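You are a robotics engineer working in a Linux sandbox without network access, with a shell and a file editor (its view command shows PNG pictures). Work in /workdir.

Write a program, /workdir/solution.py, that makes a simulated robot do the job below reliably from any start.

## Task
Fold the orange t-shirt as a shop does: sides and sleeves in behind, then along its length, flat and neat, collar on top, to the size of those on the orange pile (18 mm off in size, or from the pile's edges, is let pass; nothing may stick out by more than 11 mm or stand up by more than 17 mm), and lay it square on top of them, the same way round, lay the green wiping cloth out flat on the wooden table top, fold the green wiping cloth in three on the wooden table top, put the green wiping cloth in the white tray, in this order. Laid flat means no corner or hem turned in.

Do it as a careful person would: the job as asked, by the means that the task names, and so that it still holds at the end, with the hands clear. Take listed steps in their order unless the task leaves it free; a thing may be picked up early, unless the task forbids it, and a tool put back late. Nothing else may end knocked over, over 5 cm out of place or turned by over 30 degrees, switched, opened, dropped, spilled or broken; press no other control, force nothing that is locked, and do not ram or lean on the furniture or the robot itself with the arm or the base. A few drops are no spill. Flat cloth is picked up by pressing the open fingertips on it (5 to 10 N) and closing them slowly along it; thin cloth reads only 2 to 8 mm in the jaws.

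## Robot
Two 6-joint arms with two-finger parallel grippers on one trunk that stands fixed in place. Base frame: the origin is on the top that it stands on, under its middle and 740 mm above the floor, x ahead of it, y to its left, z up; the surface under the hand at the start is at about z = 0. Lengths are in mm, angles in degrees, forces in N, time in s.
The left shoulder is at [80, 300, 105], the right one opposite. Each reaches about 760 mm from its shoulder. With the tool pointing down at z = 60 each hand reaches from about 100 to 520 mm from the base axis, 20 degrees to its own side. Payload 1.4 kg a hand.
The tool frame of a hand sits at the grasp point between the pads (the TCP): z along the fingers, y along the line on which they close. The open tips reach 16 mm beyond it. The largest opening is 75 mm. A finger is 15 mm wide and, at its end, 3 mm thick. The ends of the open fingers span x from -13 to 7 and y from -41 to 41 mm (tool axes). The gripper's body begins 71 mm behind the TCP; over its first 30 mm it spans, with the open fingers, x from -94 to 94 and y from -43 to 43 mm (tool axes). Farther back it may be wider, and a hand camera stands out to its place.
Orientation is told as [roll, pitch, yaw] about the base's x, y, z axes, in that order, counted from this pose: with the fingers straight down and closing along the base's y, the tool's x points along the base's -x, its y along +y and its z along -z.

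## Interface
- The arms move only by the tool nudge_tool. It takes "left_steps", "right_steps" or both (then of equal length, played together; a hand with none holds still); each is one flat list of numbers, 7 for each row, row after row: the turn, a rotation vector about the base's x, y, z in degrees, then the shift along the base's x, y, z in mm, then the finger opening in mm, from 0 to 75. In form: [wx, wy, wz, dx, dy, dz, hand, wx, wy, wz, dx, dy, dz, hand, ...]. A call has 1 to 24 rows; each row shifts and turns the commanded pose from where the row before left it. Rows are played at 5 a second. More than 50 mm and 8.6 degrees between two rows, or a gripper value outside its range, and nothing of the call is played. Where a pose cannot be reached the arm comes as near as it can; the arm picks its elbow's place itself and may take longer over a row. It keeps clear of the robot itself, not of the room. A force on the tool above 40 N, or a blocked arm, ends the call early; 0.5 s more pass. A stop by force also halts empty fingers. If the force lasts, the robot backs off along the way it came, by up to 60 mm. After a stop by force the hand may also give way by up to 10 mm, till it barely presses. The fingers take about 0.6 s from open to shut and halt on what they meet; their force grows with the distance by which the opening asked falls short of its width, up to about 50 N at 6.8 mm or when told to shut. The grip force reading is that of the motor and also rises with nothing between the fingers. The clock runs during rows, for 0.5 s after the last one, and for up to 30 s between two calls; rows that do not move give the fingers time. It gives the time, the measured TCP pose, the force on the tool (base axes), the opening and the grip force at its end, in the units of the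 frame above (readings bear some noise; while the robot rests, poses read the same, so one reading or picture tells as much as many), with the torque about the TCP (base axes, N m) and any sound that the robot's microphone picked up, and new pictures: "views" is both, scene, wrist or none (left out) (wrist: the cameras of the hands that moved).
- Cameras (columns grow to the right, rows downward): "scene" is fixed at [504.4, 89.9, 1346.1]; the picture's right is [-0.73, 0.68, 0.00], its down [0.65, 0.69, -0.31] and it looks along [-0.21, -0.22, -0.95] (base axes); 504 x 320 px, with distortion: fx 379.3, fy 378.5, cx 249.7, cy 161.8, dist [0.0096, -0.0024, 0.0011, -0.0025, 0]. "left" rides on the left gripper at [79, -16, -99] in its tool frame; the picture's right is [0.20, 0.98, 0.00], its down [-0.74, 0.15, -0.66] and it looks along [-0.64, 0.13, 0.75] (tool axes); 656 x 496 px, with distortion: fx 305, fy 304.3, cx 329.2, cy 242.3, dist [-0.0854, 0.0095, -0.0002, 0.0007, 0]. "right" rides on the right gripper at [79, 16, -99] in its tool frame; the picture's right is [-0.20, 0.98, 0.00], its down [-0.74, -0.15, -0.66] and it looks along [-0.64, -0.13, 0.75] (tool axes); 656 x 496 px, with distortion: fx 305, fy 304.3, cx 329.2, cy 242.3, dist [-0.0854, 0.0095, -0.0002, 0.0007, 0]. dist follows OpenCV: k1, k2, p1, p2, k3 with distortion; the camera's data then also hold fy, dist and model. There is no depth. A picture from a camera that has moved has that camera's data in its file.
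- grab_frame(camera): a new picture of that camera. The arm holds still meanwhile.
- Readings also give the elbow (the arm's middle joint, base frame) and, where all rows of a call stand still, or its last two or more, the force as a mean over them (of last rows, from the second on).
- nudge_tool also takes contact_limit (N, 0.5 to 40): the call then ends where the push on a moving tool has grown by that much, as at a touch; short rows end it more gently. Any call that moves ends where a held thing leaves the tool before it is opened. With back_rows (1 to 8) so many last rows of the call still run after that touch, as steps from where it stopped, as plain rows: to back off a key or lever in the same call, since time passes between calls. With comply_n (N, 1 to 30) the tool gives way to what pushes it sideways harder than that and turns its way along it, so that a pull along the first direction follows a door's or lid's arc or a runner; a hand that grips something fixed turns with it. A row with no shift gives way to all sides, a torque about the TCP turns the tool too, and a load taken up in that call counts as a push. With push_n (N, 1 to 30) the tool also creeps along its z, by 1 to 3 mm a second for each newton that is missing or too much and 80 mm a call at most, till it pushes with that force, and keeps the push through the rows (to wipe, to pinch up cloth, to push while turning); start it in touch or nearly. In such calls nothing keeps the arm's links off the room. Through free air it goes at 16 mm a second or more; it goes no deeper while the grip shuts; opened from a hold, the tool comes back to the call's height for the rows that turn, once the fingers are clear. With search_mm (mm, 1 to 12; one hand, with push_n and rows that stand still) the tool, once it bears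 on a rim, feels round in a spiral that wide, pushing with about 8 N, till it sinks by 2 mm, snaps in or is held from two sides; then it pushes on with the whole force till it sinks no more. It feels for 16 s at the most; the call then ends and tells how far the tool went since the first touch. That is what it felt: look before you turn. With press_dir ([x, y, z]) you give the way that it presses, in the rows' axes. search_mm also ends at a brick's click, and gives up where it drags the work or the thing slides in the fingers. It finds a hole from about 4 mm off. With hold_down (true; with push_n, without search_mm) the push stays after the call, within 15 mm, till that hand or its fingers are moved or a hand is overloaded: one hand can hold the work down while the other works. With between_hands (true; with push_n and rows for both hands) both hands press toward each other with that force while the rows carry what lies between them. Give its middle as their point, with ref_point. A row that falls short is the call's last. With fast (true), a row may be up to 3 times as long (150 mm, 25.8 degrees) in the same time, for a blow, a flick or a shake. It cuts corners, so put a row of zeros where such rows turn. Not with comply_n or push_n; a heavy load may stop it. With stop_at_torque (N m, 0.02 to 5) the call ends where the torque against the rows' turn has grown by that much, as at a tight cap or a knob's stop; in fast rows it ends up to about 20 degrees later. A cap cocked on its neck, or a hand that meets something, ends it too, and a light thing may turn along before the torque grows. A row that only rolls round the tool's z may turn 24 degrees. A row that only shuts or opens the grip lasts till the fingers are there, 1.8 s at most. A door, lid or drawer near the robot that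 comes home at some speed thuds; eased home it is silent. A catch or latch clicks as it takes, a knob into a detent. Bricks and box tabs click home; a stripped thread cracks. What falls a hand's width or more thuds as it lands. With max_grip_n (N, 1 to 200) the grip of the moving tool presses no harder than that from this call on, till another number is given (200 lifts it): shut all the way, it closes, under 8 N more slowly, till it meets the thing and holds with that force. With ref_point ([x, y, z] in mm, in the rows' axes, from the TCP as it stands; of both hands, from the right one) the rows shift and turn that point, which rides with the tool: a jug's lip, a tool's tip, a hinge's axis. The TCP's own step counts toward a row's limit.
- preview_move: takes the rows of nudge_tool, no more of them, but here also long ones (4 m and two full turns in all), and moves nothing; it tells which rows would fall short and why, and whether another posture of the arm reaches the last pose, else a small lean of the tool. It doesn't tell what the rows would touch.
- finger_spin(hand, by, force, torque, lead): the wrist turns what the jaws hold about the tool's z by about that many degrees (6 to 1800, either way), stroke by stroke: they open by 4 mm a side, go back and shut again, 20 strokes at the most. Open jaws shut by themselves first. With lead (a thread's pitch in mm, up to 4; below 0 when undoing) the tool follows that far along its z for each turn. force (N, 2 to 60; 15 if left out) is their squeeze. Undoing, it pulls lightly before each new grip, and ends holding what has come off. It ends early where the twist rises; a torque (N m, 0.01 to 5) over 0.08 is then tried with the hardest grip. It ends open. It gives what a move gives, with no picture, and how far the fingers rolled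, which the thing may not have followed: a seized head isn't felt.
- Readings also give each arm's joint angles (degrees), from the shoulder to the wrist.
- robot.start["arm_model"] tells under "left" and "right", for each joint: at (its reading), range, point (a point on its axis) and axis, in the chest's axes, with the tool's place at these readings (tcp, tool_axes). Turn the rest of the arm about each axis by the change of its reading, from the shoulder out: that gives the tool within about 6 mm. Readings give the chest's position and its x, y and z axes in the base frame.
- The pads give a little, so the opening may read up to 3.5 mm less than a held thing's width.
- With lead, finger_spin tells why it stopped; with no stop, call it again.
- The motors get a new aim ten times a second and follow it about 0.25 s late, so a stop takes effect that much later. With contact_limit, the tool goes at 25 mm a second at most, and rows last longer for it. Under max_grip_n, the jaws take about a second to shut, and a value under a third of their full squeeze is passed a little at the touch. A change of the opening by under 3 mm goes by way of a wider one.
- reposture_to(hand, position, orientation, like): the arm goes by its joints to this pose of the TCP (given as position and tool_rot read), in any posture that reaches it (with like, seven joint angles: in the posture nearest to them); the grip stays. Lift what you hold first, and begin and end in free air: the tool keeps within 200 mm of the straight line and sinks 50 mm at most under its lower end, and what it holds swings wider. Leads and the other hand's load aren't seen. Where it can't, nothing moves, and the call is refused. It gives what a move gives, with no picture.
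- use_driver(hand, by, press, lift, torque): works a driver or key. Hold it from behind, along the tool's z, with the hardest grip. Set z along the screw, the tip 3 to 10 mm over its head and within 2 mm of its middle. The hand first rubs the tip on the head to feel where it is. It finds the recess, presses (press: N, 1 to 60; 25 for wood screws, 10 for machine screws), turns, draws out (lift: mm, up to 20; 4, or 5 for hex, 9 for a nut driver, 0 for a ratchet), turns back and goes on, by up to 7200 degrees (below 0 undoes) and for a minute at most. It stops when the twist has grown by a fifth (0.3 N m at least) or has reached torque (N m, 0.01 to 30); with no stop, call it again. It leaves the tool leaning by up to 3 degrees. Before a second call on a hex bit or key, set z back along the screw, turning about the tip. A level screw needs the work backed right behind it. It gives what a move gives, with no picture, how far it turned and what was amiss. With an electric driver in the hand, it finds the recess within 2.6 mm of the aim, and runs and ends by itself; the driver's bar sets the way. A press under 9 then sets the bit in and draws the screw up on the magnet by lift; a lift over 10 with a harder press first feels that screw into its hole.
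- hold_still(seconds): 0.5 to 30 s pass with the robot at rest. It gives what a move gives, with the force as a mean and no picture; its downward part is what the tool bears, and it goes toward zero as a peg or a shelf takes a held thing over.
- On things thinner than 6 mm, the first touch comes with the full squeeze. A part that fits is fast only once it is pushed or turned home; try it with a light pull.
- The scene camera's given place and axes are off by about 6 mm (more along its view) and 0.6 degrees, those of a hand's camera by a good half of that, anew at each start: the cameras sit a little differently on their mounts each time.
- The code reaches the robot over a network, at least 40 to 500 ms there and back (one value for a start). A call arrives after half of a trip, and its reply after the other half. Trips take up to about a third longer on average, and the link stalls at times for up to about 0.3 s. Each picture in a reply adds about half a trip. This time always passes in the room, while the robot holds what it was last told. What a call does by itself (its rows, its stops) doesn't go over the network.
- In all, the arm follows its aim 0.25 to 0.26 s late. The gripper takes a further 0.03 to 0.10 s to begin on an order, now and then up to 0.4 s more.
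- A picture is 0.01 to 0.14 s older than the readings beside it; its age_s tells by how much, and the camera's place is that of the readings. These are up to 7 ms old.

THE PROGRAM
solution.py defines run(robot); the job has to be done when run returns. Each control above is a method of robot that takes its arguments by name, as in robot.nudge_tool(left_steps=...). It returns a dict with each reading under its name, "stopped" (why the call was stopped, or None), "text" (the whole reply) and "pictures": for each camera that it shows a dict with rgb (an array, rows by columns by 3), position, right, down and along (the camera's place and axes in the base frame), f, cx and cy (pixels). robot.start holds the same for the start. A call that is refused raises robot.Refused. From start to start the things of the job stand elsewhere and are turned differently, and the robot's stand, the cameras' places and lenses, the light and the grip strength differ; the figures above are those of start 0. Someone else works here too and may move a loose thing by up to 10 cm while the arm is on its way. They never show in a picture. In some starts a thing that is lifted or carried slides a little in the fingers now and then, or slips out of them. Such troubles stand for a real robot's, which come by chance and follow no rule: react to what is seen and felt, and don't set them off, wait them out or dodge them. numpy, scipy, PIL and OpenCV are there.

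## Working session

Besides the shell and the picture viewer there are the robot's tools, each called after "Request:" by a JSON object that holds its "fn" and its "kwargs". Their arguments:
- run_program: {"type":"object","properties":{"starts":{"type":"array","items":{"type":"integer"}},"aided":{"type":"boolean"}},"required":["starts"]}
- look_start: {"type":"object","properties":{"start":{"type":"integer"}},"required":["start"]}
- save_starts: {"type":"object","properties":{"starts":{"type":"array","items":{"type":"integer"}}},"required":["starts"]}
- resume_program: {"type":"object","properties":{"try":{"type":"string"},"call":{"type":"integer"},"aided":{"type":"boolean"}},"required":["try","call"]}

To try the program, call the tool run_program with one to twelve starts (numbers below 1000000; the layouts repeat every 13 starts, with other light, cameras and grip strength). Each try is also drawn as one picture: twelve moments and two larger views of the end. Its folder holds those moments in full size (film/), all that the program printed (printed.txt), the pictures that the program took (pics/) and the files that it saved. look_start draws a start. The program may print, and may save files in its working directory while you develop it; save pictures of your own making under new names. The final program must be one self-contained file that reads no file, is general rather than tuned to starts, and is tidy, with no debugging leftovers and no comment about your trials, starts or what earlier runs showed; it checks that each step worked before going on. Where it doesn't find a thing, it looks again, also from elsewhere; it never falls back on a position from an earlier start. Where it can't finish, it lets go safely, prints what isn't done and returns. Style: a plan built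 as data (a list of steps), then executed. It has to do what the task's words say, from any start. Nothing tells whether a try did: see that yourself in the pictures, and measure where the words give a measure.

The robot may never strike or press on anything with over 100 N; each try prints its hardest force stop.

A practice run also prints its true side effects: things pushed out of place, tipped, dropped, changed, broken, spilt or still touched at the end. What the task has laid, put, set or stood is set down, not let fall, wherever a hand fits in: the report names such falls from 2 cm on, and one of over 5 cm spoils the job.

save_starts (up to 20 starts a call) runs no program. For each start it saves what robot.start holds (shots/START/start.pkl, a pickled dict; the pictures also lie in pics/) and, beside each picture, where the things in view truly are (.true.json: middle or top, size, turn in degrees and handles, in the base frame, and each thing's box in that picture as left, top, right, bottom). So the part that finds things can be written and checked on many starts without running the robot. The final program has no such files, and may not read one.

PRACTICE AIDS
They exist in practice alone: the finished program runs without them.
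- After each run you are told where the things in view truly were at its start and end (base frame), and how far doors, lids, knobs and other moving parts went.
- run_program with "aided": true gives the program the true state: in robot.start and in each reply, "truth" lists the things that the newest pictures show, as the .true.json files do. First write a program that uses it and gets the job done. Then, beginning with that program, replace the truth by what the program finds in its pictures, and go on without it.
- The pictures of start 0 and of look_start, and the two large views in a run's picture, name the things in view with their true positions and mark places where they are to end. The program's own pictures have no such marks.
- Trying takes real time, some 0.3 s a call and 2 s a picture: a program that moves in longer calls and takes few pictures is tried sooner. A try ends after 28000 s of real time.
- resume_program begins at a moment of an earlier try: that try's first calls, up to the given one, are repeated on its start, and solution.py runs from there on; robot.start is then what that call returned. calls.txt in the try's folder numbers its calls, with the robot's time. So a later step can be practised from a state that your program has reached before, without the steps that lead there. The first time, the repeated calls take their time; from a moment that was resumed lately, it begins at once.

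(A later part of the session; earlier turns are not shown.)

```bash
    local = {side: frame.local(grip.jaws) for side, grip in grips.items()}
    middle = (side_of(strip, frame, length - 40, 1) - side_of(strip, frame, length - 40, -1)) / 2
    log("jaws", local, middle)  #dev
    hems = {side: rig.offsets.to_arm(side, frame.place(length, middle / 2 + local[side][1] + sign * wider)) for side, sign in HANDED.items()}

    def pose(side, t):
        start, end = grips[side].pose.tip, hems[side] + (beyond - local[side][0]) * frame.axes[0]
        z = start[2] + 10 + 16 * t + 80 * max(math.sin(math.pi * t), 0) ** 0.7
        lean = 30 * min(1, 4 * t) * (1 if side == "right" else min(1, 2.5 * (1 - t)))
        tool = held_tool(side, frame.heading, HANDED[side] * spin * min(1, 2 * t), lean)
        return rig.tilted(side, start[:2] + (end - start[:2]) * ease(t), z, tool, 0)

    carry(rig, {side: [pose(side, t) for t in np.linspace(0, 0.74, 11)[1:]] for side in SIDES}, speed=190)
    seen = {side: hem_ahead(rig, side, frame, *frame.local(hems[side])) for side in SIDES}
    log("hem", seen)  #dev
    known = [gap for gap in seen.values() if gap is not None] or [0.0]
    for side, gap in seen.items():
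        hems[side] += (np.mean(known) if gap is None else gap) * frame.axes[0]
    carry(rig, {side: [pose(side, t) for t in np.linspace(0.74, 1, 5)[1:]] for side in SIDES}, speed=150)
    settle(rig, {side: pose(side, 1) for side in SIDES})
    let_go(rig, {"left": frame.heading, "right": frame.heading - 45}, *release)
    [wrist(rig, s, "landed") for s in SIDES]  #dev
    job.shirt_at = frame.place(0.75 * length, 0)


def find_packet(rig, job):
    """The shirt folded in half, its middle with the heading from fold to collar, its length and its width."""
    packet = find_shirt(rig, job, PACKET_Z)
    frame, length, width = box_frame(packet, job.axis.heading)
    log("packet", frame.origin, round(frame.heading, 1), round(length), round(width), round(packet.area / length / width, 2))  #dev
    check(abs(length - job.pile.length) < 45 and abs(width - job.pile.width) < 40, "the shirt is not folded to the pile's size")
    return packet, frame, length, width


def is_halved(rig, job):
    return bool(find_packet(rig, job))


def is_turned(rig, job):
    return abs(wrap(find_packet(rig, job)[1].heading - 190)) < 28


def turn_round(rig, job, bite=32, final=384.0):
    """Tows the packet by its fold through a half circle, so that its collar end comes to face the robot."""
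    (packet, frame, length, _), side, radius = find_packet(rig, job), "right", 170.0
    first = 180 + wrap(frame.heading - 90) + 90
    edge = on_edge(frame.place(-length / 2, 0), first)(packet.outline)
    check(edge is not None, "the packet has no straight fold")
    grip = Grip(edge, first, bite, first - 268, force=5.0)
    pinch(rig, packet, {side: grip})
    axle, goal = grip.pose.tip[:2] - radius * along(first), np.array([378.0, min(-200.0, job.pile.pose[1] - 325)])
    course = heading_of(goal - axle) % 360
    if first > 240 or np.linalg.norm(goal - axle) < 60:
        course = first
    stations = [(axle, a) for a in np.linspace(first, course, 3)]
    stations += [(axle + (goal - axle) * t, course) for t in np.linspace(0.2, 1, 5)]
    stations += [(goal, a) for a in np.linspace(course, final, 14)[1:]]
    try:
        carry(rig, {side: [rig.tilted(side, centre + radius * along(a), grip.pose.tip[2] + 10, tool_axes(a - 268), 0)
                           for centre, a in stations]}, speed=200)
    finally:
        hand = rig.read(side)
        job.axis = Frame(hand.tip[:2], heading_of(hand.tool[:, 1]) - 10)
        job.shirt_at = job.axis.place(90, 0)
    let_go(rig, {side: final}, 30, 12)


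def stack(rig, job, angle=60, inset=20, bite=14, thickness=8, scoop=20, lead=2.0, spin=(0, 0), tilt=12, drag=15, drop=16, tension=3,
          release=(32, 25), offset=(0, 0)):
    """Both hands lift the packet by the corners of its fold and draw it out on the pile."""
    packet, frame, length, width = find_packet(rig, job)
    frame, grips = Frame(frame.origin, frame.heading + 180), {}

    def tool(side, heading):
        return held_tool(side, heading, spin[side == "right"], tilt * (side == "left"))

    berth = Berth(job.pile, PILE_TOP, PACKET_THICKNESS, tool, offset)
    berth.survey(rig, 95, 80)
    for side, sign in HANDED.items():
        diagonal, normal = frame.heading + 45 * sign, frame.heading + angle * sign
        corner = packet.outermost(diagonal)
        grips[side] = Grip(corner - inset * along(diagonal), normal, bite, normal - 90 * sign, at_tip(corner, diagonal, inset),
                           outside=inset + 10, thickness=thickness, scoop=scoop, lead=lead, least=2.0)
    pinch(rig, packet, grips)
    hand_over(rig, grips, frame, length, berth, drag, drop, tension)
    let_go(rig, {side: job.pile.frame.heading + 75 * sign for side, sign in HANDED.items()}, *release)
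    job.stacked = True
    inspect_pile(rig, job)  #dev


def is_stacked(rig, job):
    """Whether the shirt was laid on the pile, and nothing orange lies beside that."""
    if not job.stacked:
        return False
    pile = Block("orange", PILE_OUTLINE, 6.0, PILE_TOP + 0.7 * PACKET_THICKNESS)

    def spread(picture):
        found = [patch for patch in picture.patches("orange", pile.level, 3000) if np.linalg.norm(patch.centre - job.pile.pose[:2]) < 600]
        return max((pile.distance(patch.outline, picture.position, job.pile.pose).max() for patch in found), default=None)

    beyond = seek(rig, spread, "the pile")
    log("beyond the pile", round(beyond))  #dev
    return beyond < 40
E
cat > src/g_green.py <<'E'


# --------------------------------------------------------- the green cloth

CLOTH_LONG, CLOTH_SHORT = 378.0, 247.0
CLOTH_AREA = CLOTH_LONG * CLOTH_SHORT
MAT = Frame((385.0, -258.0), 18.0)
MAT_NEAR = -187.0
TRAY_OUTLINE = ((90, 155), (-90, 155))
TRAY_RIM = 25.0
G = dict(inset=18.0, bite=14.0, outside=24.0, force=7.0, lead=2.5, thickness=1.5, scoop=6.0, drop=20.0, opening=40.0, slide=0.0,
         spin=0.5, roll=45.0, fold_drop=18.0)


class Tip:
    """A convex point of an outline; `square` says from 0 to 1 how much it looks like one of the cloth's own corners."""

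    def __init__(self, xy, normal, angle=90.0, square=1.0):
        self.xy, self.normal, self.angle, self.square = xy, normal, angle, square


def tips_of(patch):
    ring = ndimage.gaussian_filter1d(patch.outline, 1.2, axis=0, mode="wrap")
    run = np.r_[0, np.cumsum(np.linalg.norm(np.diff(ring, axis=0), axis=1))]

    def at(offset):
        return np.column_stack([np.interp(run + offset, run, ring[:, k], period=run[-1] + 2) for k in (0, 1)])

    def angle(a, b):
        return np.degrees(np.arccos(np.clip((a * b).sum(1) / np.linalg.norm(a, axis=1) / np.linalg.norm(b, axis=1), -1, 1)))

    near, wide = angle(at(22) - ring, at(-22) - ring), angle(at(50) - at(10), at(-50) - at(-10))
    sharp = np.where(patch.distance((at(22) + at(-22)) / 2) < 0, near, 180)
    middle = (at(40) + at(-40)) / 2
    tips = []
    for k in np.nonzero((sharp < 145) & (sharp == ndimage.minimum_filter1d(sharp, 25, mode="wrap")))[0]:
        square = math.exp(-(max(wide[k] - 92, 0) / 20) ** 2 - (max(85 - wide[k], 0) / 50) ** 2 - (max(near[k] - 106, 0) / 10) ** 2)
        tips.append(Tip(ring[k], heading_of(ring[k] - middle[k]), near[k], square))
    return tips


def green_in(picture):
    found = picture.patches("green", CLOTH_Z, 4000)
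    return found[0] if found else None


def find_green(rig, job):
    """Looks at the green cloth with the right arm swung away from it."""
    def parking():
        return PARKED_AHEAD if job.green_at is None or job.green_at[1] < -470 else PARKED

    for _ in range(2):
        used = parking()
        cloth = seek(rig, green_in, "the green cloth", used)
        job.green_at = cloth.centre
        if parking() is used:
            break
    return cloth


def tip_grips(rig, side, tip, layers=1):
    """The pinches on a tip that the arm can make, as (cost, grip, the arm's skeleton), cheapest first."""
    arm, found = rig.arms[side], []
    start = tip.xy - G["inset"] * along(tip.normal)
    radial = arm.outward(start)
    if side == "left" and np.linalg.norm(start - rig.arms["right"].base[:2]) < 150:
        return found
    for heading in radial + np.arange(-112.5, 113, 7.5):
        skew = wrap(heading + 90 - tip.normal, 180)
        grip = Grip(start, tip.normal + skew, G["bite"] + 3 * (layers - 1), wrap(heading), at_tip(tip.xy, tip.normal, G["inset"]),
                    G["outside"], G["thickness"] * layers, G["scoop"] + 2 * layers, force=G["force"], lead=G["lead"])
        jaws = rig.offsets.to_arm(side, grip.jaws)
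        if abs(skew) > 50 or np.linalg.norm(jaws - arm.base[:2]) < 140 + 50 * max(math.cos(math.radians(heading - radial)), 0):
            continue
        tool, room = pinching_tool(rig, side, grip, [0])
        if room > 5:
            cost = abs(skew) + 0.9 * math.degrees(math.acos(min(-tool[2, 2], 1))) + 0.1 * abs(heading - radial)
            found.append((cost, grip, rig.skeleton(side, Pose(at_height(jaws, 20), tool))))
    return sorted(found, key=lambda choice: choice[0])


def pair_grips(choices):
    """The cheapest of both hands' choices that keep the arms apart; None if there are none."""
    for left, right in sorted(((a, b) for a in choices["left"] for b in choices["right"]), key=lambda pair: pair[0][0] + pair[1][0]):
        if spatial.distance.cdist(left[2], right[2]).min() > 118:
            return {"left": left[1], "right": right[1]}
    return None


def edge_worth(cloth, left, right):
    """How much the line between two tips looks like a short, free edge of the cloth, which the hands can take from there."""
    line = Frame(right.xy, heading_of(left.xy - right.xy))
    span, across = np.linalg.norm(left.xy - right.xy), line.local(cloth.outline)[:, 1]
    slant = wrap(line.heading - 90 - MAT.heading)
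    if not (-110 < slant < 85 and -50 < span - CLOTH_SHORT < 18):
        return -math.inf
    overhang, hollow = min(across.max(), -across.min()), cloth.distance(np.linspace(left.xy, right.xy, 9)[3:]).max()
    return left.square + right.square + math.exp(-((span - CLOTH_SHORT + 8) / 25) ** 2) - overhang / 50 - hollow / 50 - abs(slant) / 400


def short_edge(rig, cloth):
    """Grips on the two tips that most likely end a short edge; None if no pair is promising."""
    tips = tips_of(cloth)
    pairs = sorted(((edge_worth(cloth, a, b), a, b) for a in tips for b in tips if a is not b), key=lambda pair: -pair[0])
    for worth, *ends in pairs[:4]:
        if worth > 1.0:
            grips = pair_grips({side: tip_grips(rig, side, tip, 1 + (tip.square < 0.3)) for side, tip in zip(SIDES, ends)})
            log("pair", ends[0].xy, ends[1].xy, round(worth, 2), bool(grips))  #dev
            if grips:
                return grips
    return None


def next_corner(rig, cloth, held):
    """A grip for the right hand on the corner that shares a short edge with the one in the left hand."""
    def misfit(tip):
        return abs(np.linalg.norm(tip.xy - held.jaws) - (CLOTH_SHORT - 25))

    left = [(0, held, rig.skeleton("left", rig.aim["left"]))]
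    log("wings", held.jaws, [(t.xy.round().tolist(), round(np.linalg.norm(t.xy - held.jaws)), round(t.angle), round(t.square, 2)) for t in tips_of(cloth)])  #dev
    for tip in sorted((tip for tip in tips_of(cloth) if misfit(tip) < 45), key=lambda tip: misfit(tip) / 40 + tip.angle / 50 - tip.square):
        grips = pair_grips({"left": left, "right": tip_grips(rig, "right", tip, 1 + (tip.square < 0.3))})
        if grips:
            return grips["right"]
    raise Setback("the green cloth shows no corner next to the one in the hand")


def lay_by_two(rig, grips):
    """Lifts the cloth between both hands, draws it taut, and lays it out along the mat toward its far end."""
    starts = {side: rig.aim[side].tip[:2] for side in SIDES}
    across, centre = starts["left"] - starts["right"], (starts["left"] + starts["right"]) / 2
    slant, width = wrap(heading_of(across) - 90 - MAT.heading), np.linalg.norm(across)
    spins = {}
    for side, sign in HANDED.items():
        grip, arm = grips[side], rig.arms[side]
        radial = arm.outward(MAT.place(150, 140 * sign))
        grip.heading = arm.outward(starts[side]) + wrap(grip.heading - arm.outward(starts[side]))
        wish = grip.heading - slant + wrap(MAT.heading + 60 * sign + 15 - grip.normal + slant)
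        spins[side] = np.clip(wish, radial - 85, radial + 85) - grip.heading

    def poses(centre, z, width, share=1.0):
        frame, goals = Frame(centre, MAT.heading + slant * (1 - share)), {}
        for side, sign in HANDED.items():
            tool = held_tool(side, frame.heading, grips[side].heading + spins[side] * share - frame.heading, 10 * share)
            goals[side] = rig.tilted(side, frame.place(0, sign * width / 2), z, tool, 0)
        return goals

    def follow(rows, speed):
        carry(rig, {side: [row[side] for row in rows] for side in SIDES}, speed=speed)

    def course(width):
        """How far the cloth hangs down from hands that far apart, and where they begin and end to lay it."""
        depth = float(np.interp(width, (255, 295), (CLOTH_LONG - 15, CLOTH_SHORT - 15)))
        return depth, *(rig.offsets.to_arm("right", MAT.place(u, 114 - width / 2)) for u in (-178, depth - 138))

    depth, first, last = course(width)
    follow([poses(centre + (first - centre) * ease(t), 25 + depth * min(1, 1.4 * t) ** 0.8, width, ease(t))
            for t in np.linspace(0, 1, 9)[1:]], 300)
    for _ in range(10):
        width += 14
        follow([poses(course(width)[1], depth + 25, width)], 150)
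        reached = np.linalg.norm(rig.read("left").tip - rig.read("right").tip)
        log("taut", round(width), round(reached))  #dev
        if width - reached > 20 or reached > 420:
            break
    width = reached + 6
    depth, first, last = course(width)
    floor = G["drop"] + rig.contact("left", last)
    follow([poses(first + (last - first) * t, floor + (depth + 12 - floor) * (1 - t), width) for t in np.linspace(0, 1, 11)], 240)
    for side, grip in grips.items():
        grip.heading, grip.normal = grip.heading + spins[side], grip.normal + spins[side]
        grip.edge = rig.read(side).tip[:2] + rig.offsets.at(side, last)[0] + grip.bite * along(grip.normal)


def trail(rig, grip):
    """The right hand hangs the cloth from its grip and trails it over the table. Gives the cloth, its tail end and their length."""
    length = math.hypot(CLOTH_LONG, CLOTH_SHORT)
    first, last = np.array([315.0, 0.0]), np.array([335.0, -505.0])
    carry(rig, {"right": [rig.pose("right", grip.pose.tip[:2], 120, grip.heading, 0)]}, speed=300)
    stop = rig.travel({"right": rig.pose("right", (grip.pose.tip[:2] + [420, -220]) / 2, length - 60, None, 0)})
    stop = stop or rig.travel({"right": rig.pose("right", first, length - 20, None, 0)})
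    check(stop is None, stop)
    carry(rig, {"right": [rig.pose("right", first + (last - first) * t, 16 + (length - 36) * (1 - t) ** 1.1, None, 0)
                          for t in np.linspace(0, 1, 9)[1:]]}, speed=300)
    grip.heading = rig.arms["right"].outward(last)
    grip.normal = grip.heading - 90
    kite = green_in(rig.look("scene"))
    check(kite is not None, "the trailed cloth is not in sight")
    head = rig.read("right").tip[:2] + rig.offsets.at("right", last)[0]
    end = kite.outline[np.argmax(np.linalg.norm(kite.outline - head, axis=1))]
    behind = kite.points[np.linalg.norm(kite.points - end, axis=1) < 55].mean(axis=0)
    log("tail", end, round(np.linalg.norm(end - head)))  #dev
    return kite, Tip(end, heading_of(end - behind)), np.linalg.norm(end - head)


def take_heap(rig, cloth):
    """The right hand takes the sharpest tip of a heap, or else its middle."""
    choices = [(tip, *options[0]) for tip in tips_of(cloth) if tip.xy[1] > -700
               for options in [tip_grips(rig, "right", tip, 3)] if options]
    if choices:
        grip = min(choices, key=lambda c: c[0].angle - 0.25 * np.linalg.norm(c[0].xy - cloth.centre) + 0.1 * c[1])[2]
        close_on(rig, cloth, {"right": grip}, False)
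        if rig.read("right").opening > HELD:
            return grip
        let_go(rig, {"right": grip.normal}, 22, 8)
    middle = cloth.points[np.argmin(cloth.distance(cloth.points))]
    heading = rig.arms["right"].outward(middle)
    grip = Grip(middle, heading + 90, 25, heading, lambda points: None, outside=25, thickness=0, force=G["force"], lead=G["lead"])
    pinch(rig, cloth, {"right": grip}, False)
    return grip


def take_tail(rig, side, kite, tail):
    options = tip_grips(rig, side, tail, 3)
    check(options, "the green cloth's tail is out of reach")
    pinch(rig, kite, {side: options[0][1]}, False)
    return options[0][1]


def open_up(rig, cloth):
    """Gets hold of the ends of a short edge.

    The tail of the trailed cloth is a corner; trailed from there, its tail is the opposite corner. Laid out from both of
    these, the cloth shows its other two.
    """
    grip = take_heap(rig, cloth)
    for enough in (398, 385, 0):
        kite, tail, length = trail(rig, grip)
        if length > enough:
            break
        let_go(rig, {"right": -90})
        grip = take_tail(rig, "right", kite, tail)
    held = take_tail(rig, "left", kite, tail)
    lay_by_two(rig, {"left": held, "right": grip})
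    let_go(rig, {"right": -90}, 40, 10)
    rig.park({"right": PARKED["right"]})
    cloth = green_in(rig.look("scene"))
    check(cloth is not None, "the green cloth is not in sight")
    grip = next_corner(rig, cloth, held)
    pinch(rig, cloth, {"right": grip}, False)
    return {"left": held, "right": grip}


def draw_near(rig, job):
    """Both hands press on the near end of the laid cloth and draw it toward the robot, which unrolls its far corners."""
    cloth = find_green(rig, job)
    frame, length, width = box_frame(cloth, MAT.heading)
    u, v = MAT.local(frame.place(-length / 2, 0))
    log("draw near", round(u), round(v), round(frame.heading), round(length), round(width), round(cloth.area / CLOTH_AREA, 2))  #dev
    if u > MAT_NEAR + 20 and cloth.area > 0.85 * CLOTH_AREA and length > width + 60:
        most = 0.35 * (u - MAT_NEAR)
        goal = Frame(MAT.place(MAT_NEAR, v - np.clip(v, -most, most)), frame.heading + np.clip(MAT.heading - frame.heading, -5, 5))
        slide(rig, {side: [frame.place(42 - length / 2, sign * (width / 2 - 38)), goal.place(42, sign * (width / 2 - 38))]
                    for side, sign in HANDED.items()})


def lay_flat(rig, job):
    """Hangs the cloth from the corners of a short edge and draws it out on the mat."""
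    cloth = find_green(rig, job)
    log("green", cloth.centre, round(cloth.area / CLOTH_AREA, 2), [(t.xy.round().tolist(), round(t.angle), round(t.square, 2)) for t in tips_of(cloth)])  #dev
    grips = short_edge(rig, cloth) if cloth.area > 0.42 * CLOTH_AREA else None
    job.green_at = MAT.origin
    if grips:
        pinch(rig, cloth, grips, False)
    lay_by_two(rig, grips or open_up(rig, cloth))
    let_go(rig, {side: MAT.heading + 45 * sign for side, sign in HANDED.items()}, G["opening"], G["slide"])
    draw_near(rig, job)


def lies_in_thirds(rig, job, thirds):
    """Whether the cloth lies on the mat as an oblong of its full width and so many thirds of its length, with whole corners."""
    cloth = find_green(rig, job)
    frame, length, width = box_frame(cloth, MAT.heading)
    gaps = cloth.distance([frame.place(u * length / 2, v * width / 2) for u in (-1, 1) for v in (-1, 1)])
    near, aside = MAT.local(frame.place(-length / 2, 0))
    log("thirds", thirds, round(near), round(aside), round(frame.heading), round(length), round(width), round(cloth.area / length / width, 3), gaps)  #dev
    slack = 11 if thirds == 3 else 22
    return (abs(length - CLOTH_LONG * thirds / 3) < slack + 8 and abs(width - CLOTH_SHORT) < slack + 4 and gaps.max() < slack
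            and cloth.area > (1 - slack / 200) * length * width
            and near > MAT_NEAR - 35 and abs(aside) < 70 and abs(frame.heading - MAT.heading) < 25)


def fold_third(rig, job, thirds):
    """Folds a third of the cloth's length over from its near end; so many thirds lie open before."""
    cloth = find_green(rig, job)
    frame, length, width = box_frame(cloth, MAT.heading)
    choices = {}
    for side, sign in HANDED.items():
        diagonal = frame.heading + 135 * sign
        choices[side] = tip_grips(rig, side, Tip(cloth.outermost(diagonal), diagonal), 4 - thirds)
    grips = pair_grips(choices)
    check(grips, "the corners of the green cloth are out of reach")
    pinch(rig, cloth, grips)
    line = frame.place(length / thirds - length / 2 - 2, 0)
    shift = np.clip(MAT_NEAR - MAT.local(frame.place(-length / 2, 0))[0], -140, 0) * frame.axes[0]

    def pose(side, t):
        grip = grips[side]
        flap, radial = (line - grip.jaws) @ frame.axes[0], rig.arms[side].outward(line)
        heading = radial + wrap(grip.heading - radial)
        spin = np.clip(heading - 2 * G["spin"] * wrap(grip.normal - frame.heading - 180), radial - 105, radial + 105) - heading
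        tool = held_tool(side, frame.heading, heading - frame.heading + spin * ease(t), 10 * t)
        tool = turn(at_height(frame.axes[1], 0), G["roll"] * min(1, 1.5 * ease(t))) @ tool
        xy = grip.pose.tip[:2] + shift + (2 * flap - 6) * ease(t) * frame.axes[0]
        return rig.tilted(side, xy, rig.contact(side, xy) + 8 + (G["fold_drop"] - 8) * t + 0.7 * flap * math.sin(math.pi * t), tool, 0)

    carry(rig, {side: [pose(side, t) for t in np.linspace(0, 1, 12)] for side in SIDES}, speed=150)
    settle(rig, {side: pose(side, 1) for side in SIDES})
    let_go(rig, dict.fromkeys(SIDES, frame.heading), 24, 45)
    [wrist(rig, s, "ffreed") for s in SIDES]  #dev


def find_tray(rig):
    tray, xy = Block("white", TRAY_OUTLINE, 0.0, TRAY_RIM), TABLE.points()
    within = (xy[..., 0] > 90) & (xy[..., 1] < 440) & (np.linalg.norm(xy - rig.arms["left"].base[:2], axis=2) < 600)

    def tray_in(picture):
        white = picture.mapped(picture.score["white"] > 0, 20)
        if tray.search(white & within, picture.mapped(picture.wood, 20) & ~white, np.arange(-44, 45, 4)) < 0.35:
            return None
        align(tray, [Sighting(picture, "white")])
        return tray

    return seek(rig, tray_in, "the tray")


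def into_tray(rig, job):
    """Both hands lift the folded cloth by its near edge and draw it out in the tray."""
    def tool(side, heading):
        return tool_axes(heading - 90 * HANDED[side], 18, -25 * HANDED[side])

    job.tray, cloth = find_tray(rig), find_green(rig, job)
    frame, length, _ = box_frame(cloth, MAT.heading)
    grips = {}
    for side, sign in HANDED.items():
        edge = on_edge(frame.place(-length / 2, sign * 72), frame.heading + 180)(cloth.outline)
        check(edge is not None, "the green cloth has no straight edge to take it by")
        grips[side] = Grip(edge, frame.heading + 180, 24, frame.heading - 90 * sign, outside=10, thickness=5, lean=18,
                           force=G["force"], lead=G["lead"])
    berth = Berth(job.tray, 4.0, TRAY_RIM, tool, (0.0, -4.0))
    berth.survey(rig, 35, 72)
    pinch(rig, cloth, grips)
    hand_over(rig, grips, frame, length, berth, 6, 14)
    let_go(rig, dict.fromkeys(SIDES, job.tray.frame.heading), 26, 14)
    inspect_tray(rig, job)  #dev


def is_in_tray(rig, job):
    """Whether the green cloth lies wholly inside the tray's rim, about as large as when it was folded."""
    if job.tray is None:
        return False
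    cloth = seek(rig, green_in, "the green cloth", PARKED_RIGHT)
    beyond = (np.abs(job.tray.frame.local(cloth.outline)) - [job.tray.length / 2, job.tray.width / 2]).max()
    log("beyond the tray", round(beyond), round(3 * cloth.area / CLOTH_AREA, 2))  #dev
    return beyond < 8 and cloth.area < 0.45 * CLOTH_AREA
E
cat > src/h_plan.py <<'E'


# ---------------------------------------------------------------- the plan

class Step(NamedTuple):
    """What is to be reached, how, how to see that it is, and whether the next step can undo it."""

    aim: str
    act: Callable
    done: Callable
    tries: int = 3
    fragile: bool = False


PLAN = [
    Step("fold the shirt's left side in", partial(fold_side, sign=1, drop=15), partial(side_is_in, sign=1)),
    Step("fold the shirt's right side in", partial(fold_side, sign=-1, drop=22), partial(side_is_in, sign=-1)),
    Step("bring the shirt within reach of both hands", swing_strip, strip_in_reach, 4, True),
    Step("fold the shirt along its length", fold_length, is_halved),
    Step("turn the shirt the same way round as the pile", turn_round, is_turned),
    Step("lay the shirt on the pile", stack, is_stacked),
    Step("lay the green cloth out flat", lay_flat, partial(lies_in_thirds, thirds=3), 12, True),
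    Step("fold the first third of the green cloth", partial(fold_third, thirds=3), partial(lies_in_thirds, thirds=2), 5, True),
    Step("fold the green cloth in three", partial(fold_third, thirds=2), partial(lies_in_thirds, thirds=1), 5, True),
    Step("put the green cloth in the tray", into_tray, is_in_tray, 4),
]


def holds(step, rig, job):
    try:
        return step.done(rig, job)
    except Setback as trouble:
        log("not done:", step.aim, trouble)  #dev
        return False


def execute(plan, rig, job):
    """Works through the steps, going back to one that has come undone. Gives those that are not done."""
    index, tries = 0, [0] * len(plan)
    while index < len(plan):
        step = plan[index]
        if holds(step, rig, job):
            index += 1
        elif index and plan[index - 1].fragile and not holds(plan[index - 1], rig, job):
            index -= 1
        elif tries[index] == step.tries:
            break
        else:
            tries[index] += 1
            log("STEP", step.aim, "call", rig.robot.n, "t", rig.reply["clock"])  #dev
            try:
                step.act(rig, job)
            except (Setback, rig.robot.Refused) as trouble:
                print(f"Setback in the step '{step.aim}': {trouble}")
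                log("SETBACK", trouble)  #dev
                put_down(rig)
    return plan[index:]


def run(robot):
    rig = Rig(robot)
    left_over = execute(PLAN, rig, Job())
    put_down(rig)
    rig.park()
    print("Not done: " + "; ".join(step.aim for step in left_over) if left_over else "All steps are done.")
E
python3 - <<'E'
p='/workdir/src/dev.py'; s=open(p).read()
a=s.index("def report("); b=s.index("def profile(")
s=s[:a]+'''def report(rig,c):
    save_top(rig,c,'s',3)
    for name in (['orange t-shirt'] if PHASE[0]=='shirt' else ['green wiping cloth']):
        T=truth(rig,name)
        if T: log('TRUTH',rig.robot.n,rig.reply['clock'],{k:v for k,v in T.items() if k in('centre','top_z','own_corners','neck','lies_open')})
PHASE=['shirt']; SEE=False
def inspect_pile(rig,job):
    F=job.pile.frame; [wrist(rig,s,'freed') for s in SIDES]
    rig.park({'right':-40})
    rig.travel({'left':rig.pose('left',F.place(-60,0),230,None,75,lean=30)}); c=wrist(rig,'left','piletop')
    rig.travel({'left':rig.pose('left',F.place(-170,60),100,None,75,lean=30)})
    rig.travel({'left':Pose(at_height(F.place(-130,30),120),tool_axes(-10,55),75)}); wrist(rig,'left','pilenear')
    rig.travel({'right':rig.pose('right',F.place(-40,-200),120,60,75)})
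    rig.travel({'right':rig.tilted('right',F.place(-20,-170),30,tool_axes(70,30),75)}); wrist(rig,'right','pileside')
    rig.travel({'right':rig.pose('right',F.place(-60,-250),120,40,75)})
def inspect_tray(rig,job):
    rig.park({'right':-40}); rig.travel({'left':rig.pose('left',job.tray.frame.place(30,0),170,-10,75,lean=20)}); wrist(rig,'left','tray')
'''+s[b:]
a=s.index("def attempt("); s=s[:a]
s=s.replace("def snap(rig,tag,cam='scene',z=2):\n    c=rig.look(cam)\n    save_top(rig,c,tag,z); return c","def snap(rig,tag,cam='scene',z=2):\n    return rig.look(cam)")
open(p,'w').write(s)
E
cat > src/e13.py <<'E'

def vary(plan,name,**kw):
    return [s._replace(act=partial(s.act,**kw)) if getattr(s.act,'func',s.act).__name__==name else s for s in plan]
def run(robot):
    global SEE
    rig=begin(robot); n=which(robot); job=Job()
    V={0:dict(angle=45,spin=(-45,20)),1:dict(angle=60,spin=(-30,0)),2:dict(angle=85,inset=18,bite=14),3:dict(angle=45,spin=(0,0)),4:dict(angle=60,spin=(0,-20),tilt=25),
       5:dict(angle=85,inset=22,bite=12,spin=(20,0),thickness=11),6:dict(angle=25,spin=(-45,20)),7:dict(angle=60,bite=8,spin=(-30,0),drop=10),8:dict(angle=45,bite=20,spin=(-45,0),drag=25),
       9:dict(angle=70,thickness=5,scoop=12,lead=0,spin=(-20,0)),10:dict(angle=45,bite=8,inset=18,spin=(-20,0),release=(45,10)),11:dict(angle=60,thickness=12,scoop=28,spin=(-30,10),drop=24,release=(24,40))}
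    plan=vary(PLAN,'stack',**V[n%12]); log('VARIANT',V[n%12])
    left=execute(plan[:6],rig,job); log('LEFT',[s.aim for s in left]); put_down(rig)
    if left and not job.stacked: dump(rig)
    PHASE[0]='green'; plan[6]=plan[6]._replace(tries=4)
    left=execute([s._replace(tries=min(s.tries,4 if k==0 else 2)) for k,s in enumerate(plan[6:])],rig,job); log('LEFT',[s.aim for s in left]); put_down(rig); rig.park()
E
tools/build.sh a_kin.py b_cam.py c_rig.py d_see.py e_hand.py f_shirt.py g_green.py h_plan.py dev.py e13.py
```

```text
built
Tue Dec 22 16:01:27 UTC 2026
```

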